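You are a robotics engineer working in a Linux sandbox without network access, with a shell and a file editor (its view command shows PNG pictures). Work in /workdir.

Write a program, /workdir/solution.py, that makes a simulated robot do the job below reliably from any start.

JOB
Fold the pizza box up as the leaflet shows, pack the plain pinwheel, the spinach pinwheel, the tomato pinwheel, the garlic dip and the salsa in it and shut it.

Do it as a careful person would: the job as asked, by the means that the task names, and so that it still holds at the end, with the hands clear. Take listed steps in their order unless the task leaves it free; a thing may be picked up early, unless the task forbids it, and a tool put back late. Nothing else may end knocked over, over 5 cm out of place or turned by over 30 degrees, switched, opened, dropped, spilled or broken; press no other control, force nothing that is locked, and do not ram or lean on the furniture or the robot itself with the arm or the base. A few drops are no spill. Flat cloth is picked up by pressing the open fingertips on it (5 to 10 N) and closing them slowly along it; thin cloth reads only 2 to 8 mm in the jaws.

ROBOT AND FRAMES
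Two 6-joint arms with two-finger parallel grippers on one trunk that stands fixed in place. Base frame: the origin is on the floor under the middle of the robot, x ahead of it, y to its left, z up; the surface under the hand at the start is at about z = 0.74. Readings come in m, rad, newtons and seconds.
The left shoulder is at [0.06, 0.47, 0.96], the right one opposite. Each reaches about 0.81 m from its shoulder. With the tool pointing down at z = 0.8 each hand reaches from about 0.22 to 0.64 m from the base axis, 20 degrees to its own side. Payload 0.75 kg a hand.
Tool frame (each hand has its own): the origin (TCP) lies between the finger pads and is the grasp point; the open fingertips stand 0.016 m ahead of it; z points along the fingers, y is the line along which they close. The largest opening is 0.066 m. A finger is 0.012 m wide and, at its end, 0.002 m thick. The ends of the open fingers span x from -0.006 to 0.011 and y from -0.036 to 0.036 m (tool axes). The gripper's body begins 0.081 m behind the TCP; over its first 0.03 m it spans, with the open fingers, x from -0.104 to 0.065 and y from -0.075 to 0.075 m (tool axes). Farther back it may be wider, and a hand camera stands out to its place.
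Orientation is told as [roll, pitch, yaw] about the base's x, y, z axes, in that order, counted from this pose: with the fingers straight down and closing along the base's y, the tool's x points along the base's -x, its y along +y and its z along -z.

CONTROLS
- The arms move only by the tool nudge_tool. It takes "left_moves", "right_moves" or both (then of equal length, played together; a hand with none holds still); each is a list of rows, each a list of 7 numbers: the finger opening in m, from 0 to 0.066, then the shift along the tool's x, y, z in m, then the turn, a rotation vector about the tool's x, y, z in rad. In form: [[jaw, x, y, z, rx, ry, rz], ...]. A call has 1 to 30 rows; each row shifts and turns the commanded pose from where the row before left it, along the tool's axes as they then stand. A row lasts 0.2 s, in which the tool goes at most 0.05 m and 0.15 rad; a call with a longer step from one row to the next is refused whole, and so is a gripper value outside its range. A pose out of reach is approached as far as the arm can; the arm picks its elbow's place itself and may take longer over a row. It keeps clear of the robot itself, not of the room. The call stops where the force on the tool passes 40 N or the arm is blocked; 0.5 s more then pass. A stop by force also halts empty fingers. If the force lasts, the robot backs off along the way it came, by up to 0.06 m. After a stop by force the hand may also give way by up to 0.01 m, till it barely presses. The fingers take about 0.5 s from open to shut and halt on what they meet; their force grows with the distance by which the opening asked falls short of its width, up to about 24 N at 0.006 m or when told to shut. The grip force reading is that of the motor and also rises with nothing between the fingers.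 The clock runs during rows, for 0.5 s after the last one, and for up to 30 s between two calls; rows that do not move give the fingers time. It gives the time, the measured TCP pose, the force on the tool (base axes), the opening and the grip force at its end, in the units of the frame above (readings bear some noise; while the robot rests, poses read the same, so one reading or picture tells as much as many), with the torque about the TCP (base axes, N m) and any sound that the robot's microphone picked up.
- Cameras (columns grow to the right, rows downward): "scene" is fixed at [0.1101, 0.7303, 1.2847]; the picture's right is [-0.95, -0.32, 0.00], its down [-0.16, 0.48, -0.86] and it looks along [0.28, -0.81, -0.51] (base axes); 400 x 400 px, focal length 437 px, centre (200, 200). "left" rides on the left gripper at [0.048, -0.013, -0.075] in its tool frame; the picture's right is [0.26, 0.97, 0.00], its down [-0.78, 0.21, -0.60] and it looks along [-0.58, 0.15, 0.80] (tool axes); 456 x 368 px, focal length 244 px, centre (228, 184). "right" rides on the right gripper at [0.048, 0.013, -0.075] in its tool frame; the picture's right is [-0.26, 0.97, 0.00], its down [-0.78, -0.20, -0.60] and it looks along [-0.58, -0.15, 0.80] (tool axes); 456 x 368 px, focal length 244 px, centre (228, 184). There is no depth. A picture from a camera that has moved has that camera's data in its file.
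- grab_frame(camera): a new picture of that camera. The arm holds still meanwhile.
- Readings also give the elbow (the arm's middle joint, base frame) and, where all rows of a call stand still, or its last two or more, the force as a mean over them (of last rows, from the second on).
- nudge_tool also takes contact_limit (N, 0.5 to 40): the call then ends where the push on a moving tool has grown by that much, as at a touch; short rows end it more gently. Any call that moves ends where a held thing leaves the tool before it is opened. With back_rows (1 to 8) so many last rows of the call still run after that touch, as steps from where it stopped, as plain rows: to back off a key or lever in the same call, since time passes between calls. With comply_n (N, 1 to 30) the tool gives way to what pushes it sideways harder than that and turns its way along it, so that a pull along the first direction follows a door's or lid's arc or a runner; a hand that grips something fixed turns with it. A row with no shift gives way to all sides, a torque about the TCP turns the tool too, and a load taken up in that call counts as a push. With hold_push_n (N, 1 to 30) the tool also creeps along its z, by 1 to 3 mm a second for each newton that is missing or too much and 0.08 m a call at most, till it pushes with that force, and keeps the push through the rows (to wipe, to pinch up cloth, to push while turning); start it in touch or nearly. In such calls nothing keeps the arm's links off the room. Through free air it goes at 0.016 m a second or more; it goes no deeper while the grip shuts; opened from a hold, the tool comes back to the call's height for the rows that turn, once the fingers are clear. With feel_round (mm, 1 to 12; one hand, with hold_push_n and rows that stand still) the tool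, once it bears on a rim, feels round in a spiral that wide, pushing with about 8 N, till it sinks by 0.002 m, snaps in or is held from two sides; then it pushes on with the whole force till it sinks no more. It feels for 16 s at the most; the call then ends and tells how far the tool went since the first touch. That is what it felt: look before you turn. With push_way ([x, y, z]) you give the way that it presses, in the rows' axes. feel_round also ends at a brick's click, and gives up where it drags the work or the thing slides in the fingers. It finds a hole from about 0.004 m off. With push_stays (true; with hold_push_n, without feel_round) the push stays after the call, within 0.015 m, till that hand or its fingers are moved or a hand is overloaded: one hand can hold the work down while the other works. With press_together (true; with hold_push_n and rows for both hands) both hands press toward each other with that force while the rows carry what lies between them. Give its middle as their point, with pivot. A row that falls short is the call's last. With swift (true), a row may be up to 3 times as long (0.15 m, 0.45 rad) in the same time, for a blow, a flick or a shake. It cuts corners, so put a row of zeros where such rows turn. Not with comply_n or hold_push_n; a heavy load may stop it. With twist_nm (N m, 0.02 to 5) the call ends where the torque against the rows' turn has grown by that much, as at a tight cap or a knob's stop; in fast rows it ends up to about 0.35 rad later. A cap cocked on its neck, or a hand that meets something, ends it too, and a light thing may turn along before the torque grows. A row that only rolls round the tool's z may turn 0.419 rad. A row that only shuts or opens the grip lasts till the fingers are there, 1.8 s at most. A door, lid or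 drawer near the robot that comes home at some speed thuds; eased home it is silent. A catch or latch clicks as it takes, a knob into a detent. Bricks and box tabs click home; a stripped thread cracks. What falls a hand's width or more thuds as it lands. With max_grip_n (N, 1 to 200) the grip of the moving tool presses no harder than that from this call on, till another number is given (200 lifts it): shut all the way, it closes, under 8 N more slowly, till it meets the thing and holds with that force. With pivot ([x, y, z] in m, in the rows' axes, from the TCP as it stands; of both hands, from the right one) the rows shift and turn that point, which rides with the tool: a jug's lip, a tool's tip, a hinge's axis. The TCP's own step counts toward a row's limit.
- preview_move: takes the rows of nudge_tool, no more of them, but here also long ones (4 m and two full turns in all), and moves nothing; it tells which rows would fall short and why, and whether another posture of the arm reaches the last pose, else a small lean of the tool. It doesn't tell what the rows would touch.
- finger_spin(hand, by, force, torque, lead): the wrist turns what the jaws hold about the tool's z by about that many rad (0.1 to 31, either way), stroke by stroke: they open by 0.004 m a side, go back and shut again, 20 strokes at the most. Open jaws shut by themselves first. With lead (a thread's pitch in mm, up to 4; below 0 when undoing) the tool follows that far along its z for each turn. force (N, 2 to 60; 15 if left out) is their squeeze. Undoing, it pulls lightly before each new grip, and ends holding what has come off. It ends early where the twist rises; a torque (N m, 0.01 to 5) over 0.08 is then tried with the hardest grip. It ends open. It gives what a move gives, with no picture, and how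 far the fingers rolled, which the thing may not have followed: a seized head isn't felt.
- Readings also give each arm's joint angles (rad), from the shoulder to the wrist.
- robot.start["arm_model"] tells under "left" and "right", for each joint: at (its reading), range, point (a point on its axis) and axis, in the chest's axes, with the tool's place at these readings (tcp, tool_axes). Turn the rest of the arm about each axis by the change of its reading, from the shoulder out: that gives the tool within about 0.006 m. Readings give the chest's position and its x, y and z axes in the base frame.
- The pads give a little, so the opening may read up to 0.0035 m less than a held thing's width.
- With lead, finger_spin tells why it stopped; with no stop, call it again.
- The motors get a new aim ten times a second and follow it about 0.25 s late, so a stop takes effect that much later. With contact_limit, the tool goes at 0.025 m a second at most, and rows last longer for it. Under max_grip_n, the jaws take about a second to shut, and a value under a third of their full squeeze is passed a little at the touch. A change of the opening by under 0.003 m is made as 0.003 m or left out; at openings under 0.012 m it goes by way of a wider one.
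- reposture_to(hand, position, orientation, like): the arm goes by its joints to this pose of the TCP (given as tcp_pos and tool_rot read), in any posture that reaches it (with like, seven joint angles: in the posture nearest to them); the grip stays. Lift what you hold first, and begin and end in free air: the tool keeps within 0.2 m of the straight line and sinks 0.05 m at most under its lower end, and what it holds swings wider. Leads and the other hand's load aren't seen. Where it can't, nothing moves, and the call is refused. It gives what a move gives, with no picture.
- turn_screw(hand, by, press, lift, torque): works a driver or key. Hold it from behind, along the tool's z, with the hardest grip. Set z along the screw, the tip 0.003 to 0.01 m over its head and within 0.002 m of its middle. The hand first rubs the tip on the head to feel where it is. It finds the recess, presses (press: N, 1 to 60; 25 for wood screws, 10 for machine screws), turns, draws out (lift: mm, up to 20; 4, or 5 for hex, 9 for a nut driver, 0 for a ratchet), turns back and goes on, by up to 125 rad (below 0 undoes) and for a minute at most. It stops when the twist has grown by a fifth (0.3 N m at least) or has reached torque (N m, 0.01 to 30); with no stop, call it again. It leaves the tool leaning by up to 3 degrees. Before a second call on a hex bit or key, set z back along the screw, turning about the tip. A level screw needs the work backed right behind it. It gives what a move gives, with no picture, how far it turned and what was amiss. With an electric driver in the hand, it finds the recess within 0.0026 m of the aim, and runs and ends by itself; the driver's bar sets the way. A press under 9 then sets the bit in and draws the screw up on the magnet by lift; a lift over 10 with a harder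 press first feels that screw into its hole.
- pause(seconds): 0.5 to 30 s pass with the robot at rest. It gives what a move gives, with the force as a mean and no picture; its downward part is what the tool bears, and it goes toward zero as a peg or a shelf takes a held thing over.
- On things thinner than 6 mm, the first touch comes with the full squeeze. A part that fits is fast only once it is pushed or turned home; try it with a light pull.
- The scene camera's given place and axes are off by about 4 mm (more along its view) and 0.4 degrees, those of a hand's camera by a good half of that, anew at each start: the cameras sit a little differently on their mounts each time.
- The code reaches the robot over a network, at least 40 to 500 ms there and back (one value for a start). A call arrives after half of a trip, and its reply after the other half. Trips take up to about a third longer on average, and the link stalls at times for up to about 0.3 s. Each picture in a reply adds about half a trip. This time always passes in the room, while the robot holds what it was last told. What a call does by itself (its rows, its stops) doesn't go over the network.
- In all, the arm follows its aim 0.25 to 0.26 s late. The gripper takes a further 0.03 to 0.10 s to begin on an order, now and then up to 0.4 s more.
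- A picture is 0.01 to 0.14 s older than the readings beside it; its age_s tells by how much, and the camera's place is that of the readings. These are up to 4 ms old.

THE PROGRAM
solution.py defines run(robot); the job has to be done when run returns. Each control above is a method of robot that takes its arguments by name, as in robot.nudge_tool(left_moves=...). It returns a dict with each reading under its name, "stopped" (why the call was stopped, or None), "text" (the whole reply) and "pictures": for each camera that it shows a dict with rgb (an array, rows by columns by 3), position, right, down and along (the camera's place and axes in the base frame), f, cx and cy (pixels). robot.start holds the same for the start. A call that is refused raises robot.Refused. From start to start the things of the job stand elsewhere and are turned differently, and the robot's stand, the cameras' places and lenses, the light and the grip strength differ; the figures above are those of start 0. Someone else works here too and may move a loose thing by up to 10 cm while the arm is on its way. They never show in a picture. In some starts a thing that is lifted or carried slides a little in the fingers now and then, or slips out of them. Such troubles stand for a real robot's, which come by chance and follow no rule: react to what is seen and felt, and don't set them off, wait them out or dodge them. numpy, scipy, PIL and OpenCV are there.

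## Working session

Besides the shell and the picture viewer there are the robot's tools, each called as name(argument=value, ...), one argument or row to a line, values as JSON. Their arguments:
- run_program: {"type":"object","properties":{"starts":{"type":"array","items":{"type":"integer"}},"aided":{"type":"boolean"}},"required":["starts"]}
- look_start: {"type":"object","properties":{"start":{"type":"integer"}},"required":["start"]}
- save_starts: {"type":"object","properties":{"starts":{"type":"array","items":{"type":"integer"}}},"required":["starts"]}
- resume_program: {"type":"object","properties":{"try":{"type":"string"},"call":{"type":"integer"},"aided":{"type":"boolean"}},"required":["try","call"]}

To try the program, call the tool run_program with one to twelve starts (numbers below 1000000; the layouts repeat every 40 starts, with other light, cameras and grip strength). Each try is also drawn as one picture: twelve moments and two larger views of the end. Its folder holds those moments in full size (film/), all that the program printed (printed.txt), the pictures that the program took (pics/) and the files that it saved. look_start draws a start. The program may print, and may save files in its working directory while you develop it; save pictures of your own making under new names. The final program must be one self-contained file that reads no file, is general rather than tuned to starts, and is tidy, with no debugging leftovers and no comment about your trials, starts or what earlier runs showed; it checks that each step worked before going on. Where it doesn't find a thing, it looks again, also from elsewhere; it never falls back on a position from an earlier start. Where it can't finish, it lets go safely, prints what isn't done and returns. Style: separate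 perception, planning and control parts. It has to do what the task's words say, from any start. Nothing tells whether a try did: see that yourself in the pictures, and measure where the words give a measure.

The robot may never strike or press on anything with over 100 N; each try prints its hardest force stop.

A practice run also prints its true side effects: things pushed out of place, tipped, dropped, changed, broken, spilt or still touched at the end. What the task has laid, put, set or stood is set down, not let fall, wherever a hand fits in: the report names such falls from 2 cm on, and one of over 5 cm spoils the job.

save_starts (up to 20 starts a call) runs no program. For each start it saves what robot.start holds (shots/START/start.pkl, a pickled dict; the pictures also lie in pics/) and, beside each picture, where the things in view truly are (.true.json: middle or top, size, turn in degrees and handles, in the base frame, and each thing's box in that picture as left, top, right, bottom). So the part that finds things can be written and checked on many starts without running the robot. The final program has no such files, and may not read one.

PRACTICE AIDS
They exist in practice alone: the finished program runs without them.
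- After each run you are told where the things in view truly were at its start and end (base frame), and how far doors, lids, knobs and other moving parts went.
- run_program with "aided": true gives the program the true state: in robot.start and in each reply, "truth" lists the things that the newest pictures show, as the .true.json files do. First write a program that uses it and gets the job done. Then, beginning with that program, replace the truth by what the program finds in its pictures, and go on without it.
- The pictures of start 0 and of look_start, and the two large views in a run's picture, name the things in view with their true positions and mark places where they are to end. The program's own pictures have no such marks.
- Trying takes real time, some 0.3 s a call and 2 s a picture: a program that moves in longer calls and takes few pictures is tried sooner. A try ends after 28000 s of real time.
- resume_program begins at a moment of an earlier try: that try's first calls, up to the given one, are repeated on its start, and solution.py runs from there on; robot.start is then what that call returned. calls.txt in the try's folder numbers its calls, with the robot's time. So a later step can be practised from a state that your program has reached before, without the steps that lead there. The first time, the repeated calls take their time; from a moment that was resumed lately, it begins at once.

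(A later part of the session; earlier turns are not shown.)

```bash
cd /workdir && cat src/c_plan2.py src/c_plan3.py
```

```text
# ---- what a hand does to the box -----------------------------------------------------
# Each function here turns some choices and the box as it is into a Plan.

class Plan:
    """One hand's moves for one action, in named parts. `contact` is the hand's pose when it takes
    hold of `panel`, and `result` is the box as it should be afterwards."""

    def __init__(self, hand, panel, contact, result, **parts):
        self.hand, self.panel, self.contact, self.result, self.parts = hand, panel, contact, result, parts
        self.start = next(iter(parts.values()))[0]
        self.jaw = max(step.jaw or 0 for part in parts.values() for step in part)

    def __getitem__(self, part):
        return self.parts[part]


def sprung_back(angle):
    """The angle that a crease keeps when it has been held at `angle` for some seconds."""
    return float(np.clip(0.64 * (angle - 11.5), 0, 85))


def edge_lift(name, flip, along, box):
    """One finger presses the card down just inside a crease while the other drags the panel's edge up."""
    crease, angle, length = box.crease(name), box.angles[name], PANELS[name].length
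    inner = max(-12, length - 62.3)
    width, level = length * np.cos(np.radians(angle)) - inner, -1.8
    first = level if angle < 5 else 1

    def at(up, lean, opening, jaw=None, newtons=0):
        return Step(at_crease(crease, inner, along, up + CARD / 2, 90 + lean, flip, offset=opening / 2),
                    jaw, down(newtons, flip * 10))

    return Plan("right", name, at(0, level, OPEN).pose, box.bent({name: angle + 12}),
                near=[at(55, level, OPEN, OPEN), at(8 + length * np.sin(np.radians(angle)), level, OPEN)],
                press=[at(4, level, OPEN), at(0, level, OPEN), at(0, level, OPEN, None, 11), at(0, level, OPEN, None, 22)]
                + ([at(0, first, width + 3, width + 3, 22)] if angle >= 5 else []),
                shut=[at(0, first, width, 0, 22)],
                work=[at(0, lean, width, None, 22 - lean / 3.5) for lean in (*steps(first, 12, 2), *steps(12, 42, 3.5))],
                leave=[at(1, 25, OPEN, OPEN), at(35, 17, OPEN)])


def squeeze_up(name, flip, along, box):
    """One finger presses the floor down while the other pushes a slanting wall upright; both then bend it further."""
    crease = box.crease(name)

    def at(up, jaw, newtons=0):
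        return Step(at_crease(crease, -10, along, up + CARD / 2, 90, flip, offset=jaw / 2), jaw, down(newtons, flip * jaw / 3))

    def held(angle):
        return Step(shift(z=np.interp(angle, (90, 110), (4, 18))) @ on_panel(crease, angle, 4, along, flip))

    return Plan("right", name, at(0, OPEN).pose, box.bent({name: 57}),
                near=[at(70, OPEN), at(12, OPEN), at(0, OPEN), at(0, OPEN, 10), at(0, OPEN, 20)],
                shut=[at(0, jaw, 20) for jaw in steps(OPEN, 16, 5)] + [at(1, 16), held(90)._replace(jaw=0)],
                work=[held(angle) for angle in (*steps(90, 132, 4), *steps(132, 90, 7))],
                leave=[at(2, 50), at(70, OPEN)])


Grasp = namedtuple("Grasp", "panel out along flip skew angle", defaults=(0.0, None))
SCOOP = 47
DOUBLE_WALL = 6.9


def handling(grasp, course, box, push=FREE):
    """The right hand pinches a panel, which thereby takes the grasp's angle if it has one, and
    leads the box through the shapes of a course: there, and back to where the card is slack."""
    name, extra = grasp.panel, DOUBLE_WALL * (grasp.panel == "front wall")
    grip = shift(z=extra / 2) @ on_panel(np.eye(4), 0, grasp.out, grasp.along, grasp.flip, grasp.skew)
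    held = box if grasp.angle is None else box.bent({name: grasp.angle})
    there, back, result = course(held)
    contact = held.frame(name) @ grip
    if grasp.angle == SCOOP:
        length = PANELS[name].length
        near = [Step(at_crease(box.crease(name), out, grasp.along, up, 50, grasp.flip, grasp.skew, offset=-15), 30)
                for out, up in ((length + 38, 50), (length + 9, 8), (length - 15, 4))] + [Step(contact, 12)]
        result = result.bent({name: max(box.angles[name], sprung_back(SCOOP))})
    else:
        entry = pose(contact[:3, :3], (box.frame(name) @ grip)[:3, 3])
        near = [Step(entry @ shift(z=-70), 38 + extra, box=box), Step(entry), Step(contact, 15 + extra)]
    there = [Step(shape.frame(name) @ grip, None, push * min(1, k / 3), shape) for k, shape in enumerate(there)]
    back = [Step(shape.frame(name) @ grip, None, push * (1 - k / len(back)), shape) for k, shape in enumerate(back, 1)]
    last = (there + back)[-1].pose
    return Plan("right", name, contact, result, near=near, work=there, back=back,
                leave=[Step(last, 28 + extra), Step(last @ shift(z=-55))])


def morph(box, angles, most=5):
    """The shapes on the way from a box's own angles to some others."""
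    widest = max(abs(angle - box.angles[name]) for name, angle in angles.items())
    return [box.bent({name: box.angles[name] + k * (angle - box.angles[name]) for name, angle in angles.items()})
            for k in steps(0, 1, most / max(widest, 1e-6))]


def slide(place, box):
    shapes = [box.placed(blend(box.floor, place, k)) for k in steps(0, 1, 0.1)]
    return shapes, [], shapes[-1]


def bend(tops, box):
    slack = {name: max(sprung_back(top - 4), min(box.angles[name], top + 11.5)) for name, top in tops.items()}
    return morph(box, tops), morph(box.bent(tops), slack, 8), box.bent(slack)


def tip(name, top, slack, box):
    """The box is tipped up about one of the floor's creases, whose panel stays on the table."""
    crease = box.crease(name)

    def shape(tilt, angle):
        return box.bent({name: angle}).placed(crease @ turn(Y, tilt) @ inverse(crease) @ box.floor)

    return ([shape(tilt, max(tilt, box.angles[name])) for tilt in steps(0, top, 4)],
            [shape(tilt, max(tilt, slack)) for tilt in steps(top, 0, 5)], box.bent({name: slack}))


def hold_down(hand, spot, lean, heading, jaw, box, newtons=21):
    """Both fingertips press on a spot of the box; the hand's back leans to the side `heading` degrees from the box's u."""
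    contact = box.floor @ shift(*spot) @ turn(Z, heading + 180) @ turn(Y, -lean) @ DOWN @ shift(x=-8.2 if lean else 0)
    return Plan(hand, "floor", contact, box,
                near=[Step(shift(z=75) @ contact, jaw, box=box), Step(shift(z=12) @ contact), Step(contact, box=box),
                      Step(contact, None, down(newtons / 2)), Step(contact, None, down(newtons))],
                leave=[Step(contact), Step(shift(z=30) @ contact @ shift(z=-60))])


def drag(spot, lean, heading, place, box):
    """Both fingertips press on the card and take it along over the table."""
    hold = hold_down("right", spot, lean, heading, OPEN, box, 16)
    poses = [shape.floor @ inverse(box.floor) @ hold.contact for shape in slide(place, box)[0]]
    return Plan("right", "floor", hold.contact, box.placed(place), near=hold["near"],
                work=[Step(T, None, down(16)) for T in poses], leave=[Step(poses[-1]), Step(shift(z=60) @ poses[-1])])


ROLLED = {"front wall": 89.5, "wall top": 86, "inner wall": 94}
UPRIGHT = {f"{side} {part}": 89.5 for side in SIDES for part in ("side", "front ear")}


def roll_over(along, flip, skew, box):
    """One finger pushes the front wall up and the inner wall over, presses close to the crease till
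    the ears have drawn the sides upright, and takes the inner wall down. The other finger has come to
    lie outside the front wall by then, and both squeeze the tabs along the floor into their slots."""
    crease, (wall0, top0, inner0) = box.crease("front wall"), (box.angles[name] for name in ROLLED)
    curl0 = top0 + inner0

    def place(x, z, rise, jaw, lean, push):
        return Step(at_crease(crease, x, along, z, rise, flip, lean, offset=jaw / 2), jaw, push)

    def at(wall, curl, out, newtons=0.0, away=0.0):
        bent = max(inner0 + min(13, (curl - curl0) / 2), curl - 95)
        shape = box.bent({"front wall": wall, "wall top": curl - bent, "inner wall": bent})
        inner, heading = inverse(crease) @ shape.frame("inner wall"), wall + curl
        x, _, z = apply(inner, np.array([out, 0, -CARD / 2 - away - np.interp(heading, (90, 150), (7, 2))]) * MM) / MM
        rise = np.interp(heading, (60, 140, 180, 205, 230), (48, 55, 68, 78, 90))
        behind = np.interp(heading, (120, 190, 220), (14, 9, 2.5)) + 49 * np.cos(np.radians(wall))
        jaw = np.clip((behind - x) / np.sin(np.radians(rise)), 4, OPEN)
        level = np.interp(heading, (150, 165, 200, 225), (1, 0, 0.5, 0))
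        return place(x, z, rise, jaw, skew * np.interp(heading, (60, 200), (0.3, 1)),
                     pushing(crease[:3, :3] @ inner[:3, 2] * newtons * [level, level, 1], flip * jaw / 2))

    bow = max(20, curl0 + 10)
    rising = [at(wall0 + k * (91 - wall0), curl0 + k * (bow - curl0), 37, 5 * k * k) for k in steps(0, 1, 0.1)]
    sinking = [place(-36, z, 90, 38, skew, down(newtons, flip * 19)) for z, newtons in ((14, 5), (7, 4), (3.5, 4))]
    shut = [place(2 - jaw, 3.5, 90, jaw, skew, down(2, flip * jaw / 2)) for jaw in steps(38, 9, 4)]
    return Plan("left", "inner wall", at(wall0, curl0, 37).pose, box.bent({**ROLLED, **UPRIGHT}),
                near=[at(wall0, curl0, out, 0, away) for out, away in ((80, 12), (48, 12), (37, 4))] + rising,
                work=[at(91, curl, 37, 5) for curl in steps(bow, max(bow, 62), 11)],
                press=[at(*mark) for mark in ((89, 70, 31, 7), (88, 78, 25, 9), (88, 86, 20, 11), (88, 94, 17, 13),
                                              (88, 100, 16, 15), (89, 104, 16, 15), (89, 104, 16, 15))],
                curl=[at(*mark) for mark in ((89, 108, 22, 11), (89, 114, 28, 9), (89, 122, 33, 8), (89, 135, 37, 7))],
                sink=sinking, shut=shut,
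                leave=[Step(shut[-1].pose), Step(shut[-1].pose, 30), Step(shut[-1].pose @ shift(z=-75))])


SHUT = {"back wall": 89, "lid": 90, "flap": 90, "far wing": 88, "near wing": 88}


def lid_push(shut, across, skew, box):
    """Both fingertips push the lid from behind: first at its far end, then near its crease, so
    that the back wall is upright before the lid bends over it. To `shut` it, they go on from there."""
    wall, lid = box.angles["back wall"], box.angles["lid"]

    def at(wall, lid, away=0.0, newtons=0.0):
        shape, slope = box.bent({"back wall": wall, "lid": lid}), wall + lid
        out = np.interp(slope, (40, 62, 85, 125, 165), (150, 110, 48, 55, 66))
        rise = np.interp(slope, (35, 62, 90, 130, 168), (8, 22, 42, 56, 62))
        x, _, z = apply(inverse(box.crease("back wall")) @ shape.frame("lid"), np.array([out, 0, -CARD / 2 - away]) * MM) / MM
        hand = at_crease(box.crease("back wall"), x, across, z, rise, 1, skew * np.cos(np.radians(rise))) @ turn(Z, -90)
        push = shape.frame("lid")[:3, 2] * newtons + box.floor[:3, 1] * min(newtons, 3) * 0.3
        return Step(hand @ shift(x=1.3), 50, pushing(push), shape)

    upright, near = max(lid, 20), [Step(at(wall, lid, 12).pose @ shift(z=-50), 50, box=box), at(wall, lid, 12)]
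    work = [at(wall + k * (91 - wall), lid + k * (upright - lid), newtons=2 * k) for k in steps(0, 1, 0.07)]
    if shut:
        return Plan("right", "lid", at(wall, lid).pose, box.bent(SHUT), near=near,
                    work=work + [at(90, angle, newtons=np.interp(angle, (30, 70), (2, 4))) for angle in steps(upright, 72, 3)],
                    enter=[at(90, 77, newtons=5), at(90, 82, newtons=7)], sink=[at(90, 86, newtons=8)],
                    home=[at(90, 90, newtons=9), at(90, 90, newtons=20)],
                    leave=[at(90, 90), at(90, 90, 30), Step(at(90, 90, 70).pose @ shift(z=-40))])
    rest = {"back wall": 41, "lid": max(lid, 10)}
    back = [at(91 + k * (rest["back wall"] - 91), upright + k * (rest["lid"] - upright)) for k in steps(0, 1, 0.1)]
    return Plan("right", "lid", at(wall, lid).pose, box.bent(rest), near=near, work=work, back=back,
                leave=[Step(back[-1].pose @ shift(z=-60))])


def flap_tuck(across, lean, box):
    """The left fingertips keep the box from sliding away, and later push the flap in over the front wall."""
    def at(v, z, newtons=0.0):
        hand = box.floor @ shift(across, v, z) @ turn(Z, -90) @ turn(Y, -lean) @ DOWN @ shift(x=1.3)
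        return Step(hand, 44, pushing(-box.floor[:3, 1] * newtons))

    return Plan("left", "floor", at(88, 61).pose, box,
                near=[at(160, 95), at(114, 42), at(105, 40)],
                work=[at(115, 42), at(115, 61), at(102, 61), at(93, 61, 1), at(85, 61, 2)],
                ease=[at(93, 61, 1)], leave=[at(118, 64), at(165, 105)])


# ---- the ways in which each action may be done, the best first -------------------------

FLIPS = (1, -1)
ALONG_WALL = (0, -35, 35, -65, 65)


def lifting(name):
    return Action([partial(edge_lift, name, flip, along) for along in ((0,) if "ear" in name else ALONG_WALL) for flip in FLIPS])


def squeezing(name):
    return Action([partial(squeeze_up, name, flip, along) for along in ALONG_WALL for flip in FLIPS])


def pinching(grasps, course, holds=(), push=FREE):
    return Action([partial(handling, grasp, course, push=push) for grasp in grasps], holds)


def slanting_ear_grasps(side):
    s = SIDES[side]
    return [Grasp(side + " back ear", 40, 4 * s, flip, skew * s, SCOOP) for skew in (12, 3, 22) for flip in FLIPS]


def wall_grasps(name, angle=None, out=27, aside=55):
    return [Grasp(name, out, along, flip, skew, angle) for skew in (0, -18, 18) for along in (0, -aside, aside) for flip in FLIPS]


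def floor_holds():
    """The left hand keeps the box in place."""
    return [partial(hold_down, "left", (u, v, CARD / 2), lean, heading, OPEN) for u, v, lean, heading in (
        (0, 10, 32, 100), (0, 20, 38, 115), (-30, 38, 32, 90), (40, 36, 37, 98), (-25, 20, 38, 112), (45, 22, 39, 112))]


def tilting(side):
    """A slanting ear serves as a handle to give its side a first bend."""
    return pinching(slanting_ear_grasps(side), partial(bend, {side + " side": 50}))


def overbending(name):
    if "wing" in name:
        return pinching(wall_grasps(name, 84, 26, 30), partial(bend, {name: 147}), floor_holds())
    return pinching(wall_grasps(name, 84, 33), partial(bend, {name: 146}))


def rolling(ear):
    up = SIDES[ear.split()[0]] * (1 if "back" in ear else -1)
    return pinching([Grasp(ear, 36, 4 * up, flip, skew * up) for skew in (90, 78, 102) for flip in FLIPS],
                    partial(bend, {ear: 150}), floor_holds() if "back" in ear else ())


def tipping_forward():
    grasps = [Grasp(side + " side", 30, -along * SIDES[side], flip, -skew * SIDES[side])
              for side in ("near", "far") for skew in (35, 45) for along in (65, 35) for flip in FLIPS]
    holds = [partial(hold_down, "left", (0, 135, CARD / 2), lean, heading, 14) for lean in (30, 37) for heading in (100, 120)]
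    return pinching(grasps, partial(tip, "front wall", 52, 26), holds)


def rolling_over():
    return Action([partial(roll_over, along, flip, skew) for skew in (15, 27) for along in (15, 40) for flip in FLIPS],
                  [partial(hold_down, "right", (u, -35, CARD / 2), lean, -90, OPEN) for lean in (34, 26) for u in (0, 30)])


def seating_tabs(u):
    return Action([partial(hold_down, "right", (u, 98, 52), lean, heading, OPEN, newtons=26) for lean in (0, 15) for heading in (-90, 90)])


def tipping_back():
    return pinching(wall_grasps("front wall"), partial(tip, "back wall", 84, 29), push=down(7))


def raising_wing(wing):
    s = SIDES[wing.split()[0]]
    return pinching([Grasp(wing, 22, -54 * s, flip, -skew * s) for skew in (65, 78, 90) for flip in FLIPS],
                    partial(bend, {wing: 118}), floor_holds())


def raising_flap():
    return pinching([Grasp("flap", 20, along, flip, skew) for skew in (0, -15, 15) for along in (0, -35, 35) for flip in FLIPS],
                    partial(bend, {"flap": 146}), floor_holds())


def pushing_lid(shut=False):
    tucks = [partial(flap_tuck, across, lean) for lean in (36, 41) for across in (0, -30)]
    return Action([partial(lid_push, shut, across, skew) for skew in (0, -20, 20) for across in (0, -30, 30)],
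                  tucks if shut else floor_holds())


def carrying(box, place):
    grasps = wall_grasps("front wall") if box.angles["inner wall"] > 80 else []
    for side in SIDES:
        if box.angles[side + " side"] > 55:
            grasps += wall_grasps(side + " side", max(84, box.angles[side + " side"]))
        elif box.angles[side + " back ear"] > 12:
            grasps += slanting_ear_grasps(side)
    return pinching(grasps, partial(slide, place))


def dragging(box, place):
    return Action([partial(drag, (u, v, CARD / 2), lean, heading, place)
                   for v in (-90, -170, 0) for u in (0, 50, -50) for lean, heading in ((0, -90), (20, -120))])
```

```bash
cd /workdir && cat src/d_arm.py src/e_work.py
```

```text
# ======================================================================================
# CONTROL
# ======================================================================================

STIFFNESS = np.array([43, 265, 227, 10.4, 37, 10.4])     # of the joints' servos, N m per rad
ROW_SHIFT, ROW_TURN, ROWS = 0.049, 0.148, 30


def servo_lag(hand, q):
    """How far the joints come to rest off their command: by their load, and either way by friction."""
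    load = gravity_torques(hand, q)
    sag = np.array([-0.6, 0, 0, 1, 1.3, -1.3]) + load * [0, 3.2, 3, 16, 12, 0]
    friction = np.array([6, 3, 8.5, 3, 3, 6]) + np.abs(load) * [0, 1.6, 0, 0, 0, 0]
    return sag * 1e-3, friction * 1e-3


class Arm:
    """Moves one hand along true poses, making up for the servos' lag and the readings' errors."""

    def __init__(self, robot, hand, tracker):
        self.robot, self.hand, self.tracker, self.clicks = robot, hand, tracker, 0
        self._read(robot.start)
        self._start_afresh()
        self.jaw, self.lost, self.partner = min(OPEN, self.width), False, None

    def _read(self, reply):
        self.reply = reply
        rough = np.delete(reply[self.hand + "_joint angles"], 2)
        fine = arm_joints(self.hand, read_pose(reply, self.hand), rough)
        self.q = fine if fine is not None and np.abs(fine - rough).max() < 0.004 else rough
        self.width = reply[self.hand + "_width"] / MM
        self.squeeze = reply[self.hand + "_gripper_force"]

    def _call(self, control, **arguments):
        self._read(getattr(self.robot, control)(**arguments))
        self.clicks += str(self.reply.get("heard")).count("click")

    def _start_afresh(self):
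        self.aim_q, self.heading, self.push = self.q, np.zeros(6), FREE
        self.trim, self.anchored = np.zeros(6), False
        self.command = arm_chain(self.hand, self.q - servo_lag(self.hand, self.q)[0])[0] @ TIP_TO_TCP

    def _carry_on(self, reply):
        """A stop of the other hand has reset this one's command too, so it takes up its push again."""
        mark = self.aim_q, self.jaw, self.push
        self._read(reply)
        self._start_afresh()
        if mark[2].any():
            self._call("nudge_tool", **{self.hand + "_moves": self._rows_to(*mark)})

    @property
    def pose(self):
        return self.tracker.hand_pose(self.hand, self.q)

    @property
    def aim(self):
        return self.tracker.hand_pose(self.hand, self.aim_q)

    def _rows_to(self, q, jaw, push):
        self.heading = np.clip(self.heading + (q - self.aim_q) / 0.001, -1, 1)
        self.aim_q, self.jaw, self.push = q, jaw, push
        T, axes, points = arm_chain(self.hand, q)
        sag, friction = servo_lag(self.hand, q)
        torques = np.cross(axes, T[:3, 3] - points) @ push[0] + axes @ np.cross(T[:3, 1], push[1]) * MM
        lead = torques / STIFFNESS + friction * self.heading - sag + self.trim
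        target = arm_chain(self.hand, q + lead)[0] @ TIP_TO_TCP
        whole = inverse(self.command) @ target
        count = np.ceil(max(np.linalg.norm(whole[:3, 3]) / ROW_SHIFT,
                            np.linalg.norm(rotation_vector(whole)) / ROW_TURN, 1e-9))
        rows = []
        for left in range(int(count), 0, -1):
            step = blend(np.eye(4), inverse(self.command) @ target, 1 / left)
            rows.append([float(v) for v in (np.clip(jaw, 0, OPEN) * MM, *step[:3, 3], *rotation_vector(step))])
            self.command = self.command @ step
        self.command = target
        return rows

    def _play(self, marks, **options):
        """Goes through marks of (joints, jaw, push); True if it got to the last one."""
        done, rows = 0, []
        while done < len(marks) or rows:
            while done < len(marks) and len(rows) < ROWS:
                rows += [(done, row) for row in self._rows_to(*marks[done])]
                done += 1
            batch, rows = rows[:ROWS], rows[ROWS:]
            self._call("nudge_tool", **{self.hand + "_moves": [row for _, row in batch]}, **options)
            why = self.reply["stopped"]
            if why or any("out of reach" in key for key in self.reply):
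                self._start_afresh()
                if why:
                    self.partner._carry_on(self.reply)
                row = re.search(r"row (\d+)", why or "")
                if not (row and "left the tool" in why):
                    return False
                self.lost = True
                done, rows = batch[min(int(row[1]), len(batch)) - 1][0], []
        return True

    def follow(self, way, pace=1.0, **options):
        """Goes straight from each step's pose to the next; `pace` 1 is 0.1 m or 25 degrees a second."""
        marks, start = [(self.aim_q, self.jaw, self.push)], self.aim
        for step in way:
            q, jaw, push = marks[-1]
            whole = inverse(start) @ step.pose
            length = max(np.linalg.norm(whole[:3, 3]) / 0.02, np.linalg.norm(rotation_vector(whole)) / 0.087)
            for k in steps(0, 1, pace / max(length, 1e-6)):
                q = self.tracker.joints_for(self.hand, blend(start, step.pose, k), q)
                if q is None:
                    raise Trouble(f"the {self.hand} hand cannot reach")
                marks.append((q, jaw if step.jaw is None else jaw + k * (step.jaw - jaw),
                              push + k * (step.push - push)))
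            start = step.pose
        return self._play(marks[1:], **options)

    def move(self, target=None, jaw=None, push=FREE, **options):
        return self.follow([Step(self.aim if target is None else target, jaw, push)], **options)

    def swing(self, postures, jaw=None):
        """Goes through free air by the joints, from each posture to the next."""
        marks, start = [], self.aim_q
        self.trim = np.zeros(6)
        for posture in postures:
            travel = np.abs(posture - start) @ [0.5, 0.5, 0.4, 0.2, 0.2, 0]
            for k in steps(0, 1, min(0.045 / max(travel, 1e-6), 0.11 / max(np.abs(posture - start).max(), 1e-6))):
                marks.append((start + k * (posture - start), self.jaw if jaw is None else jaw, FREE))
            start = posture
        arrived = self._play(marks)
        self.anchored &= np.linalg.norm((self.pose - self.aim)[:3, 3]) < 0.012
        self.anchor()
        return arrived

    def anchor(self):
        """In free air, gives the robot an absolute command, from which the rows can then be counted."""
        if self.anchored:
            return
        try:
            self._call("reposture_to", hand=self.hand, position=self.command[:3, 3].tolist(),
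                       orientation=Rotation.from_matrix((self.command @ DOWN)[:3, :3]).as_euler("xyz").tolist(),
                       like=list(self.reply[self.hand + "_joint angles"]))
            self.anchored = True
        except self.robot.Refused:
            pass

    def settle(self, within=1.0):
        """In free air, coaxes the joints to their aims till the hand is that many millimetres off at most."""
        for _ in range(4):
            off = inverse(self.aim) @ self.pose
            if np.linalg.norm(off[:3, 3]) < within * MM and np.linalg.norm(rotation_vector(off)) < within * 0.008:
                return
            short = self.aim_q - self.q
            behind = np.abs(short) > 0.0008
            self.trim += np.where(behind & (short * self.heading > 0.5 * np.abs(short)), 0.8 * short, 0)
            self.heading = np.where(behind, np.sign(short), self.heading)
            self._play([(self.aim_q, self.jaw, FREE)])

    def insist(self, way, most):
        """Goes step by step, and adds the push that it takes to get to each, up to `most` newtons.
        Tells how far it has fallen short of the last one, in millimetres."""
        extra = short = np.zeros(3)
        for step in way:
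            if not self.follow([step._replace(push=step.push + pushing(extra))]):
                raise Trouble(f"the {self.hand} hand was stopped")
            T, axes, points = arm_chain(self.hand, self.q)
            levers, short = np.cross(axes, T[:3, 3] - points), (self.aim - self.pose)[:3, 3]
            extra = extra + 0.6 * np.linalg.solve(levers.T @ (levers / STIFFNESS[:, None]), short)
            extra *= min(1, most / np.linalg.norm(extra))
        return short / MM

    def grip(self, force=200, jaw=0.0):
        return self.move(jaw=jaw, push=self.push, max_grip_n=force)

    def wait(self, seconds):
        self._call("pause", seconds=seconds)

    def sight(self):
        rgb = self.robot.grab_frame(camera=self.hand)["pictures"][self.hand]["rgb"]
        return self.tracker.sight(self.hand, self.q, self.heading, self.width, rgb)


class Workplace:
    """Both arms with what is known about the room: goes to places and looks at things."""

    def __init__(self, robot):
        self.tracker = Tracker(robot.start)
        self.arms = {hand: Arm(robot, hand, self.tracker) for hand in SIGN}
        self.left, self.right = self.arms["left"], self.arms["right"]
        self.left.partner, self.right.partner = self.right, self.left
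        self.room = Room(self.tracker, self.arms)
        self.tray = self.view = None

    @property
    def box(self):
        return self.tracker.box

    @property
    def clicks(self):
        return self.left.clicks + self.right.clicks

    def go(self, arm, goal, jaw=OPEN):
        """Through free air to a pose or a posture."""
        q = goal if np.ndim(goal) == 1 else self.tracker.joints_for(arm.hand, goal)
        if q is None:
            raise Trouble(f"the {arm.hand} hand cannot reach")
        arm.anchor()
        if not arm.swing(self.room.route(arm.hand, q, max(jaw, arm.jaw)), jaw):
            raise Trouble(f"the {arm.hand} arm was stopped on its way")

    def park(self, arm):
        rest = pose(position=(0.29, -0.52 * SIGN[arm.hand], 1.06)) @ DOWN
        if np.linalg.norm((arm.pose - rest)[:3, 3]) > 0.03:
            self.go(arm, rest)

    def look(self, arm, search=0.0):
        sight = arm.sight()
        verdict = self.tracker.correct(sight, search)
        self.view = self.tracker.camera(arm.hand, arm.q, arm.heading), sight.picture
        return verdict

    def look_at(self, arm, target, distances, like=DOWN, spread=30):
        """Takes the nearest of some viewpoints of a place."""
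        views = self.room.viewpoints(arm.hand, np.asarray(target), like, distances, spread, 8)
        views = views or self.room.viewpoints(arm.hand, np.asarray(target), like, (0.15, 0.55), 80, 4)
        if not views:
            raise Trouble(f"the {arm.hand} hand finds nowhere to look from")
        self.go(arm, min(views, key=lambda q: travel(q, arm.q)))

    def find_box(self, arm, within=0.13):
        """Looks for the box from high up, wherever it has got to."""
        for attempt in range(6):
            self.look_at(arm, apply(self.box.floor, (0, self.room.random.uniform(-0.08, 0.05), 0)), (0.34, 0.46),
                         spread=20 + 10 * attempt)
            if self.look(arm, within) == FITS and self.tracker.last.matched > 300:
                return
        raise Trouble("the box is not to be seen")

    def study(self, arm, spots, measures, within, distances=(0.14, 0.3), tries=4, decide=False):
        """Looks at some spots, given as hand poses, till the doubt about some measures is small."""
        for attempt in range(tries):
            views = [q for T in spots for q in self.room.viewpoints(
                arm.hand, T[:3, 3], T, distances, 45 + 10 * attempt, 40 // len(spots))]
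            if not views:
                distances = (distances[0], distances[1] + 0.1)
                continue
            self.go(arm, min(views, key=lambda q: np.log(self.tracker.doubt(measures, arm.hand, q) + within / 2)
                             + 0.25 * travel(q, arm.q)))
            verdict = self.look(arm)
            if verdict == DIFFERS and self.look(arm, 0.05) != FITS:
                self.find_box(arm)
            elif verdict == FITS and self.tracker.doubt(measures) < within and not (decide and self.tracker.rival):
                return

    def check(self, arm, creases):
        """Looks how far some creases are bent."""
        places = [apply(self.box.frame(name), PANELS[name].outline.mean(0)) for name in creases]
        spots = [leaning(arm.hand, place, 15) @ turn(Z, roll) for place in places for roll in (-70, 0, 70)]
        self.study(arm, spots, self.tracker.bends(creases), 1.5, decide=True)

    def survey(self):
        """Finds the blank and what stands round it, and learns the errors of both arms on the blank's outline."""
        right, left = self.right, self.left
        for arm in (right, left):
            arm.anchor()
        self.park(left)
        self.find_box(right, 0.2)
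        self.room.things["unseen"] = [block(np.eye(4), (500, -900, 740), (900, 900, 1010), 0),
                                      block(np.eye(4), (150, 0, 740), (900, 900, 870), 0)]
        self._learn_arm(right, [(u, v) for u in (-120, 120) for v in (-260, -120, 100)], 3)
        leaflet = self._find(right, find_leaflet, (0.66, -0.2, 0.84), turn(Y, -50) @ DOWN, "leaflet")
        self.room.things["leaflet"] = [block(leaflet, -LEAFLET / 2 * [0, 1, 0], LEAFLET * [0, 0.5, 1] + [150, 0, 0], 14)]
        self.tracker.lookalikes += faces(leaflet, -LEAFLET / 2 * [0, 1, 0], LEAFLET * [0, 0.5, 1])
        self.room.things["unseen"] = [block(np.eye(4), (150, 0, 740), (900, 900, 870), 0)]
        self._learn_arm(right, [(u, v) for u in (-120, 120) for v in (-260, -120, 100)], 4)
        self.park(right)
        self._learn_arm(left, [(u, 150) for u in (-100, 0, 100)], 3, (0.28, 0.42))
        self.tray = self._find(left, find_tray, (0.44, 0.2, TABLE), DOWN, "tray")
        self.room.things["tray"] = [block(self.tray, -TRAY / 2 * [1, 1, 0], TRAY / 2 + [0, 0, 19], 8)]
        self.look_at(left, (0.43, 0.42, TABLE), (0.36, 0.46))
        self.look(left)
        clutter = [(np.eye(4), (*spots.min(0) / MM, 740), (*spots.max(0) / MM, 855)) for spots in find_clutter(*self.view)]
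        self.room.things["clutter"] = [block(*heap, 10) for heap in clutter]
        for thing in clutter + [(self.tray, -TRAY / 2 * [0.85, 0.8, 0], TRAY / 2 * [0.85, 0.8, 4])]:
            self.tracker.lookalikes += faces(*thing)
        del self.room.things["unseen"]
        self._learn_arm(left, [(u, 150) for u in (-100, 0, 100)], 4)

    def _learn_arm(self, arm, places, looks, distances=(0.14, 0.36)):
        spots = [leaning(arm.hand, apply(self.box.floor, np.array([u, v, 0]) * MM), 30) @ turn(X, lean) @ turn(Z, roll)
                 for (u, v), (lean, roll) in zip(itertools.cycle(places), itertools.product((-25, 25), (-100, 0, 100)))]
        misses = np.concatenate([self.tracker.misses(arm.hand, T, "floor") for T in spots])
        joints = np.degrees(np.eye(len(FIRST_SPREAD))[PART[arm.hand, "joints"]])
        self.study(arm, spots, np.r_[misses, joints], 0, distances, looks)

    def _find(self, arm, finder, where, like, name):
        views = []
        for attempt in range(6):
            self.look_at(arm, where + self.room.random.normal(0, 0.02 * attempt, 3) * [1, 1, 0], (0.34, 0.48), like)
            self.look(arm)
            views.append(self.view)
            found = finder(views[-3:]) if len(views) > 1 else None
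            if found is not None:
                return found
        raise Trouble(f"the {name} is not to be seen")
```

```bash
cd /workdir && cat src/f_job.py; cat dev/harness.py dev/h10.py dev/h5.py dev/mk.py
```

```text
# ======================================================================================
# THE JOB
# ======================================================================================

class Hands(Workplace):
    """Carries out actions on the box."""

    holding = None

    def approach(self, option, hand):
        """Brings a hand to the start of its moves, and returns them as planned after a last look from there."""
        arm = self.arms[hand]
        for attempt in range(3):
            plan = option(self.box)
            misses = self.tracker.misses(hand, plan.contact, plan.panel)
            if self.tracker.doubt(misses) > 2.5:
                self.study(arm, [plan.contact], misses, 1.5, tries=2)
                plan = option(self.box)
            self.go(arm, plan.start.pose, plan.start.jaw)
            if self.look(arm) == DIFFERS:
                self.tracker.expect(slip=30)
                raise Trouble("the box is not where it was")
            fresh = option(self.box)
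            sure = self.tracker.doubt(misses) < 2.5 + attempt
            if sure and np.linalg.norm((fresh.contact - plan.contact)[:3, 3]) < 0.012:
                return fresh
        raise Trouble("the box does not keep its place")

    @contextmanager
    def doing(self, action, slip, creases, or_else=()):
        """Gets the hands ready for an action, and afterwards frees them and takes over its expected result."""
        spare, option, hold = self.room.choose(action, self.box)
        if spare < -3:
            raise Trouble("there is no room for the hands")
        arm = self.arms[option(self.box).hand]
        other = self.arms[OTHER[arm.hand]]
        self.park(arm if hold else other)
        try:
            if hold:
                self.holding = self.approach(hold, other.hand)
                self.lead(other, self.holding["near"])
            plan = self.approach(option, arm.hand)
            try:
                yield arm, plan
                self.lead(arm, plan["leave"], max_grip_n=200)
            except Trouble:
                self.back_off(arm)
                raise
            finally:
                unchanged = {name: angle for name, angle in self.box.angles.items() if abs(plan.result.angles[name] - angle) > 22}
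                self.tracker.expect(plan.result, slip, creases, or_else or unchanged)
        finally:
            self.end_hold()

    def end_hold(self):
        holding, self.holding = self.holding, None
        if holding:
            self.arms[holding.hand].follow(holding["leave"])

    @staticmethod
    def lead(arm, way, **options):
        if not arm.follow(way, **options):
            raise Trouble(f"the {arm.hand} hand was stopped")

    def back_off(self, arm):
        arm.move(jaw=max(arm.width + 14, 24), max_grip_n=200)
        arm.move(arm.aim @ shift(z=-50))

    def pinch(self, arm, plan):
        self.lead(arm, plan["near"])
        arm.grip()
        if arm.width < 0.9:
            raise Trouble("the fingers missed the card")

    def lift(self, name):
        with self.doing(lifting(name), 6, {name: 9}) as (arm, plan):
            self.lead(arm, plan["near"])
            arm.settle(1.2 if self.box.angles[name] < 5 else 3)
            self.lead(arm, plan["press"])
            self.lead(arm, plan["shut"], max_grip_n=5 if "ear" in name else 8)
            self.lead(arm, plan["work"])

    def squeeze(self, name):
        with self.doing(squeezing(name), 8, {name: 10, name.replace("side", "back ear"): 6}) as (arm, plan):
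            self.lead(arm, plan["near"])
            self.lead(arm, plan["shut"], max_grip_n=200)
            arm.grip()
            self.lead(arm, plan["work"])

    def handle(self, action, creases, seconds=0.0, slip=9, or_else=()):
        with self.doing(action, slip, creases, or_else) as (arm, plan):
            self.pinch(arm, plan)
            self.lead(arm, plan["work"])
            if seconds:
                arm.wait(seconds)
            self.lead(arm, plan["back"])

    def tip_forward(self):
        with self.doing(tipping_forward(), 8, {"front wall": 8, "wall top": 2, "inner wall": 2}) as (arm, plan):
            self.pinch(arm, plan)
            self.lead(arm, plan["work"])
            arm.wait(10)
            half = len(plan["back"]) // 2
            self.lead(arm, plan["back"][:half])
            self.end_hold()
            self.lead(arm, plan["back"][half:])

    def roll(self):
        sprung = {"front wall": 50, "wall top": 55, "inner wall": 45}
        with self.doing(rolling_over(), 4, {"front wall": 1.5}, sprung) as (arm, plan):
            self.lead(arm, plan["near"])
            arm.insist(plan["work"], 6)
            if arm.insist(plan["press"], 14)[2] < -6:
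                raise Trouble("the ears do not give way")
            arm.insist(plan["curl"], 8)
            for step in plan["sink"] + plan["shut"]:
                self.lead(arm, [step])
            arm.grip()
            if arm.width > 11:
                raise Trouble("the inner wall does not go home")

    def press(self, action):
        with self.doing(action, 2, {}) as (arm, plan):
            self.lead(arm, plan["near"])
            arm.wait(1)

    def push_lid(self):
        with self.doing(pushing_lid(), 5, {"back wall": 7, "lid": 6}) as (arm, plan):
            self.lead(arm, plan["near"] + plan["work"])
            arm.wait(10)
            self.lead(arm, plan["back"])

    def shove(self, action):
        with self.doing(action, 15, {}) as (arm, plan):
            self.lead(arm, plan["near"])
            self.lead(arm, plan["work"], pace=0.7)

    def make_room(self, needs, liked):
        """Moves the box if the hands lack room for the coming actions, given as (action, crease angles)
        with the next one first; True if it did."""
        spares = [self.room.choose(action, self.box.bent(angles))[0] for action, angles in needs]
        if min(spares) > 3:
            return False
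        for moving, move in ((carrying, partial(self.handle, creases={})), (dragging, self.shove)):
            if moving(self.box, self.box.floor).options:
                spare, place = self.room.place_for(needs, liked, self.box, partial(moving, self.box))
                if spare > max(min(spares) + 3, -3) or spare > -3 > spares[0]:
                    move(moving(self.box, place))
                    return True
            if spares[0] > 0:
                break
        return False


class Job(Hands):
    """The leaflet's steps. Each looks at what the box is like and does the next thing, till its goal is seen to be met."""

    def achieve(self, step, creases, tries, goal):
        for _ in range(tries):
            try:
                if step():
                    return
            except Trouble as trouble:
                print(f"{goal}: {trouble}; trying again")
            self.check(self.right, creases)
        raise Trouble(goal)

    def raise_sides(self):
        def ease(side):
            ear = side + " back ear"
            return min(self.room.choose(lifting(ear), self.box)[0], self.room.choose(tilting(side), self.box.bent({ear: 20}))[0], 5)

        for side in sorted(SIDES, key=ease, reverse=True):
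            self.achieve(partial(self._raise_side, side), [side + " side", side + " back ear"], 24, f"fold the {side} side up")

    def _raise_side(self, side):
        wall, ear = side + " side", side + " back ear"
        angle = self.box.angles[wall]
        if angle > 79:
            return True
        stages = [(lifting(ear), {}), (tilting(side), {ear: 20}), (lifting(wall), {wall: 20}),
                  (squeezing(wall), {wall: 32}), (overbending(wall), {wall: 62})]
        stage = 4 if angle > 48 else 3 if angle > 28 else 2 if angle > 12 else int(self.box.angles[ear] > 12)
        if self.make_room([(stages[stage][0], {})] + stages[stage + 1:], (0.37 - 0.02 * SIDES[side], -0.2, 0)):
            return False
        if stage in (0, 2):
            self.lift(wall if stage else ear)
        elif stage == 1:
            self.handle(tilting(side), {wall: 8, ear: 5}, 8)
        elif stage == 3:
            self.squeeze(wall)
        else:
            self.handle(overbending(wall), {wall: 5, ear: 14, side + " front ear": 5}, 12)

    def turn_ears_in(self, end):
        for side in SIDES:
            self.achieve(partial(self._turn_ear_in, side, end), [f"{side} {end} ear"], 8, f"turn the {side} {end} ear in")

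    def _turn_ear_in(self, side, end):
        ear = f"{side} {end} ear"
        if self.box.angles[ear] > 72:
            return True
        ears = [f"{side} {end} ear" for side in SIDES]
        liked = (0.36, -0.22, 0) if end == "front" else (0.38, -0.1, 0)
        if not self.make_room([(rolling(name), {}) for name in ears if self.box.angles[name] <= 72], liked):
            self.handle(rolling(ear), {ear: 6}, 10 if end == "front" else 4)

    def roll_front_wall(self):
        self.achieve(self._roll_front_wall, ["front wall", "inner wall"], 8, "roll the front wall over")

    def _roll_front_wall(self):
        angles = self.box.angles
        if self.clicks < 2 and self.tracker.rival:
            return False
        if self.clicks >= 2 or angles["front wall"] > 84 and angles["wall top"] + angles["inner wall"] > 160:
            for u in (0, 45, -45):
                if self.clicks < 2:
                    self.press(seating_tabs(u))
            if self.clicks:
                self.tracker.lock({**ROLLED, **UPRIGHT})
            return self.clicks > 0
        flat = angles["front wall"] < 14
        needs = [(tipping_forward(), {}), (rolling_over(), {"front wall": 25})] if flat else [(rolling_over(), {})]
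        if not self.make_room(needs, (0.38, -0.15, 0)):
            return self.tip_forward() if flat else self.roll()

    def raise_lid_flaps(self):
        self.achieve(self._raise_lid, ["back wall", "lid"], 5, "lift the lid off the table")
        for name, least in (("far wing", 79), ("near wing", 79), ("flap", 76)):
            self.achieve(partial(self._raise_lid_part, name, least), [name], 7, f"fold the {name} up")

    def _lid_needs(self, raised):
        angles, needs = self.box.angles, []
        for wing in (side + " wing" for side in SIDES):
            if angles[wing] < 45:
                needs += [(raising_wing(wing), raised), (overbending(wing), {**raised, wing: 60})]
            elif angles[wing] <= 79:
                needs += [(overbending(wing), raised)]
        return needs + [(raising_flap(), raised), (pushing_lid(), raised)]

    def _raise_lid(self):
        if self.box.angles["back wall"] + self.box.angles["lid"] > 21:
            return True
        if not self.make_room([(tipping_back(), {})] + self._lid_needs({"back wall": 28}), (0.38, -0.1, 0)):
            self.handle(tipping_back(), {"back wall": 10, "lid": 8}, 10)

    def _raise_lid_part(self, name, least):
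        angle = self.box.angles[name]
        if angle > least:
            return True
        needs = self._lid_needs({})
        if not self.make_room(needs, (0.38, -0.1, 0)):
            self.handle(needs[0][0], {name: 8, "back wall": 3, "lid": 3}, 1 if "wing" in name and angle < 45 else 10)

    def raise_back_wall(self):
        self.achieve(self._raise_back_wall, ["back wall", "lid"], 5, "fold the back wall up")

    def _raise_back_wall(self):
        if self.box.angles["back wall"] > 35:
            return True
        if not self.make_room([(pushing_lid(), {})], (0.38, -0.1, 0)):
            self.push_lid()


# ---- dev harness
import pickle,base64,time
np.set_printoptions(precision=1,suppress=True,linewidth=170)
LOG=[]; LIMIT=[1800]
class Enough(Exception): pass
def tname(n): return 'pizza box '+n.replace('far ','left ').replace('near ','right ').replace('wing','lid wing').replace('flap','lid flap')
SHORT={n:''.join(w[0] for w in n.split()).upper() for n in CREASES}; SHORT.update({'far wing':'FWi','near wing':'NWi','flap':'FL'})
class Spy:
    def __init__(s,robot,n=0):
        s.robot,s.start,s.Refused,s.n=robot,robot.start,robot.Refused,n; s.truth={}; s.seen=[]; s.note(robot.start)
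    def note(s,r):
        if r.get('truth') is not None:
            s.seen=[t['name'] for t in r['truth']]
            for t in r['truth']: s.truth[t['name']]=t
        s.t=r.get('t',getattr(s,'t',0))
        for k in r:
            if 'reach' in k or 'sound' in k or 'hear' in k or 'short' in k: print('   !!',s.n,k[:40],str(r[k])[:80])
        if r.get('stopped'): print('   STOP',s.n,r['stopped'][:120])
    def __getattr__(s,k):
        def f(**kw):
            if s.t>LIMIT[0]: raise Enough()
            r=getattr(s.robot,k)(**kw); s.n+=1; s.note(r); return r
        return f
def true_box(spy,old):
    ang={n:spy.truth[tname(n)]['now'] if tname(n) in spy.seen else old.angles[n] for n in CREASES}
    B=Box(np.eye(4),ang); P=[];Q=[]
    if 'pizza box' in spy.seen: P.append([0,0,0]);Q.append(spy.truth['pizza box']['centre'])
    F=B.frames()
    for n in CREASES:
        if tname(n) in spy.seen and all(tname(m) in spy.seen for m in lineage(n)[1:-1]) and 'ear' not in n and 'wing' not in n:
            P.append(F[n][:3,3]);Q.append(spy.truth[tname(n)]['pivot'])
    if not P: return Box(old.floor,ang)
    P,Q=np.array(P,float),np.array(Q); T=old.floor.copy(); b=spy.truth['pizza box']
    flat='pizza box' in spy.seen and b['tilt']==0 and b['centre'][2]<.7425
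    if 'pizza box' in spy.seen:
        y=np.radians(b['yaw']+180)
        if flat or abs(np.angle(np.exp(1j*(y-np.arctan2(T[1,0],T[0,0])))))>.05: T[:3,:3]=spin(Z*y)
    R=Rotation.align_vectors(np.r_[Q-Q.mean(0),T[:3,:3].T*.02],np.r_[P-P.mean(0),np.eye(3)*.02])[0].as_matrix()
    if flat: R=spin(Z*np.arctan2(R[1,0],R[0,0]))
    T=pose(R,Q.mean(0)-R@P.mean(0))
    if flat: T[2,3]=TABLE+CARD*MM/2
    return Box(T,ang)
ONLY=[]
def describe(B):
    e=Rotation.from_matrix(B.floor[:3,:3]).as_euler('xyz',degrees=True); p=B.floor[:3,3]*1e3
    return '[%.0f %.0f %.1fd'%(p[0],p[1],e[2])+(' z%.0f r%.0f p%.0f'%(p[2]-741.3,e[0],e[1]) if abs(e[:2]).max()>.5 or p[2]>743 else '')+'] '+' '.join('%s=%.0f'%(SHORT[n],a) for n,a in B.angles.items() if abs(a)>=2 and (not ONLY or SHORT[n] in ONLY))
def tips(A,B):
    T=inverse(B.floor)@A.pose
    return ' '.join('(%.0f %.0f %.1f)'%tuple(apply(T,[0,sg*A.width/2*MM,0])*1e3+[0,0,1.3]) for sg in((-1,1) if A.width>4 else (0,)))
TRUE=[Box(on_table(.35,-.15,0),{n:0 for n in CREASES})]
def truth():
    if SPY.truth: TRUE[0]=true_box(SPY,TRUE[0])
    return TRUE[0]
def rep(tag,A):
    B=truth()
    print(SPY.n,tag,A.hand[0],'w%.1f g%.0f'%(A.width,A.squeeze),tips(A,B if SPY.truth else A.tracker.box),describe(B) if SPY.truth else ''); return B
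def snap(cam='scene',tag=''):
    LOG.append(dict(kind='shot',tag=tag,cam=cam,pic=SPY.grab_frame(camera=cam)['pictures'][cam]))
def checkpoint(name,W):
    W.right.wait(.5)
    st=dict(n=SPY.n,truth=SPY.truth,true=TRUE[0],tracker={k:v for k,v in W.tracker.__dict__.items() if k not in('last','free_views')},things=W.room.things,
            W={k:v for k,v in W.__dict__.items() if k not in('tracker','arms','left','right','room','view')},
            arms={h:{k:v for k,v in a.__dict__.items() if k not in('robot','tracker','reply','partner')} for h,a in W.arms.items()})
    pickle.dump(plain(st),open(f'cp_{name}.pkl','wb')); print('checkpoint',name,SPY.n,'t=%.0f'%SPY.t)
def plain(o):
    if isinstance(o,Box): return ('Box',o.floor,o.angles)
    if isinstance(o,dict): return {k:plain(v) for k,v in o.items()}
    return o
def unplain(o):
    if isinstance(o,tuple) and len(o)==3 and isinstance(o[0],str) and o[0]=='Box': return Box(*o[1:])
    if isinstance(o,dict): return {k:unplain(v) for k,v in o.items()}
    return o
def begin(robot,make):
    global SPY
    st=unplain(pickle.loads(base64.b64decode(RESUME))) if RESUME else None
    SPY=Spy(robot,st['n'] if st else 0)
    if st: SPY.start={**robot.start,'pictures':{h:dict(right=X,down=Y,along=Z,position=X,f=1,cx=1,cy=1,rgb=np.zeros((2,2,3))) for h in SIGN}}
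    W=make(SPY)
    if st:
        SPY.truth={**st['truth'],**SPY.truth}; TRUE[0]=st['true']
        W.tracker.__dict__.update(st['tracker']); W.room.things=st['things']; W.__dict__.update(st['W'])
        if not W.tracker.lookalikes: W.tracker.lookalikes=[f for k,t in W.room.things.items() for b in t for f in faces(inverse(b[0]),-b[1]/MM,b[1]/MM)]
        for h,a in W.arms.items(): a.__dict__.update(st['arms'][h])
    return W
def savelog(): pickle.dump(LOG,open('log.pkl','wb'))
_play=Arm._play
def play(s,rows,**o):
    if not rows: return True
    m=min(joint_margin(r[0]) for r in rows)
    if m<.02: print('   LIMIT',np.degrees(min((r[0] for r in rows),key=joint_margin)))
    ok=_play(s,rows,**o); LOG.append(dict(kind='move',hand=s.hand,n=SPY.n,q=s.q,aim=s.aim_q,heading=s.heading,trim=s.trim.copy(),push=s.push,rows=len(rows),err=(s.pose-s.aim)[:3,3]*1e3,f=s.reply[s.hand+'_force'])); return ok
Arm._play=play
_sight=Tracker.sight
def sight(s,*a): SPY.shot=a; return _sight(s,*a)
Tracker.sight=sight
_correct=Tracker.correct
QUIET=[False]
def correct(s,si,search=0.):
    x,P,rv=s.state.copy(),s.covariance.copy(),dict(s.rival); t=time.process_time(); v=_correct(s,si,search); t=time.process_time()-t; B=truth(); E=s._box(s.last.state)
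    d=inverse(B.floor)@E.floor
    bad=' '.join('%s=%.0f%+.0f~%.0f'%(SHORT[n],B.angles[n],E.angles[n]-B.angles[n],s.doubt(s.bends([n]))) for n in CREASES if abs(E.angles[n]-B.angles[n])>2.5)
    tag='%s %s%s m%.0f s%.1f z%.0f'%(si.hand[0],v[:4],'*' if search else '',s.last.matched,s.last.stray,s.last.surprise)+(' err %.0f %.0f %.1fd %s'%(*(E.floor-B.floor)[:2,3]*1e3,np.degrees(np.arctan2(d[1,0],d[0,0])),bad) if SPY.truth else ' '+describe(E))
    if not QUIET[0] or v!=FITS: print(SPY.n,'  #%d'%sum(l['kind']=='shot' for l in LOG),tag)
    LOG.append(dict(kind='shot',tag=tag,cam=si.hand,args=SPY.shot[:4],pic=dict(rgb=SPY.shot[4]),x=x,P=P.astype('f8'),search=search,alike=s.lookalikes,rival=rv,fit=s.last.state.copy(),white=s.white[si.hand],mount=s.mount[si.hand],lens=s.lens[si.hand],floor=B.floor,angles=B.angles,n=SPY.n,cpu=t,
                    truth={n:SPY.truth[n] for n in SPY.seen if 'pizza' not in n}))
    return v
Tracker.correct=correct
TALK=[True]; FINE=[99]
def lead(arm,way,**o):
    n=FINE[0] if len(way)>8 else 99
    for k in range(0,max(len(way),1),n):
        ok=arm.follow(way[k:k+n],**o)
        if TALK[0] and way: rep('   .',arm)
        if not ok: break
    if not ok: raise Trouble(f"the {arm.hand} hand was stopped")
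Hands.lead=staticmethod(lead)
_doing=Hands.doing
def doing(s,action,slip,creases,or_else=()):
    sp,o,h=s.room.choose(action,s.box)
    def nm(o): return o and o.func.__name__+str([tuple(a) if isinstance(a,Grasp) else a.func.__name__ if isinstance(a,partial) else a for a in o.args if not isinstance(a,np.ndarray)]).replace("'","").replace('right, ','')
    print(SPY.n,'==',nm(o),nm(h) or '','spare %.0f t=%.0f'%(sp,SPY.t),describe(truth()) if SPY.truth and not TALK[0] else ''); return _doing(s,action,slip,creases,or_else)
Hands.doing=doing
_insist=Arm.insist
def insist(s,way,most):
    f=s.follow
    def follow(w,**o):
        r=f(w,**o); TALK[0] and rep('   i e%.0f,%.0f,%.0f F%.0f,%.0f,%.0f'%(*(s.aim-s.pose)[:3,3]*1e3,*s.push[0]),s); return r
    s.follow=follow
    try: return _insist(s,way,most)
    finally: del s.follow
Arm.insist=insist
_print=print; OUT=open('out.txt','w')
def print(*a): _print(*a,file=OUT,flush=True)
def run(robot):
    W=begin(robot,Job); QUIET[0]=True; TALK[0]=True; FINE[0]=6; LIMIT[0]=SPY.t+400; ONLY[:]=["BW","L","FWi","NWi","FL","NBE"]
    try:
        snap()
        with W.doing(pushing_lid(True),5,{"back wall":7,"lid":6}) as (A,plan):
            W.lead(A,plan['near']); snap(); W.lead(A,plan['work']); snap(); snap('left'); snap()
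            for s in W.holding['work']: W.lead(W.left,[s])
            snap('left'); snap()
            for s in plan['enter']: W.lead(A,[s])
            W.lead(W.left,W.holding['ease']); W.lead(A,plan['sink']); snap('left'); snap(); W.end_hold(); snap(); rep('free',A)
            for s in plan['home']: W.lead(A,[s])
            A.wait(10); snap()
        snap(); rep('end',A); A.wait(10); rep('end',A)
        with W.doing(Action([partial(hold_down,'right',(0,80,52),l,-90,OPEN,newtons=28) for l in (10,25)]),2,{}) as (A,plan):
            snap(); W.lead(A,plan['near']); A.wait(10); rep('held',A)
        snap(); rep('end',A); A.wait(20); rep('end',A); snap('right')
    except (Trouble,Enough) as t: print('TROUBLE',repr(t))
    finally: savelog()
def run(robot):
    W=begin(robot,Job); QUIET[0]=True; TALK[0]=False; LIMIT[0]=1500
    def stage(name,f,*a):
        f(*a); snap(); rep('DONE '+name,W.right); checkpoint(name,W)
    try:
        stage('s',W.survey); stage('a',W.raise_sides); stage('b',W.turn_ears_in,'front')
        TALK[0]=True; ONLY[:]=["FW","WT","IW","FS","FFE"]
        stage('c',W.roll_front_wall)
        QUIET[0]=False; ONLY[:]=["FBE","NBE","BW","L","FWi","NWi","FL"]
        stage('d',W.turn_ears_in,'back'); stage('e',W.raise_lid_flaps); stage('f',W.raise_back_wall)
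        with W.doing(pushing_lid(84),5,{"back wall":7,"lid":6}) as (A,plan):
            W.lead(A,plan['near']); w=plan['work']
            for k in range(0,len(w),4): W.lead(A,w[k:k+4]); k>14 and snap()
            W.end_hold(); snap(); rep('free',A)
            for n in (5,10,18): A.move(plan['back'][0].pose,push=down(n)); rep('press %d'%n,A)
            A.wait(8); snap()
        snap(); rep('end',A)
    except (Trouble,Enough) as t: print('TROUBLE',repr(t))
    finally: savelog()
import sys,glob,base64,pickle,py_compile
# mk.py exp.py [run checkpoint]
src=''.join(open(f).read() for f in sorted(glob.glob('/workdir/src/*.py')))
res=''
if len(sys.argv)>2:
    d=glob.glob(f'/workdir/runs/{int(sys.argv[2].split("_")[0]):03d}_start{sys.argv[2].split("_")[1] if "_" in sys.argv[2] else "*"}')[0]
    b=open(f'{d}/cp_{sys.argv[3]}.pkl','rb').read()
    if len(sys.argv)>4:
        st=pickle.loads(b); n=st['n']=int(sys.argv[4]); L=[l for l in pickle.load(open(d+'/log.pkl','rb')) if 'x' in l and l['n']>n][0]
        st['tracker'].update(state=L['x'],covariance=L['P'],rival={}); st['arms']={h:{} for h in st['arms']}; st['true']=('Box',L['floor'],L['angles']); b=pickle.dumps(st)
    res=base64.b64encode(b).decode(); print('resume',d.split('/')[-1],pickle.loads(b)['n'])
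open('/workdir/solution.py','w').write(src+open('/workdir/dev/harness.py').read()+f'RESUME="{res}"\n'+''.join(open('/workdir/dev/'+f+'.py').read() for f in sys.argv[1].split('+')))
py_compile.compile('/workdir/solution.py',doraise=True)
```

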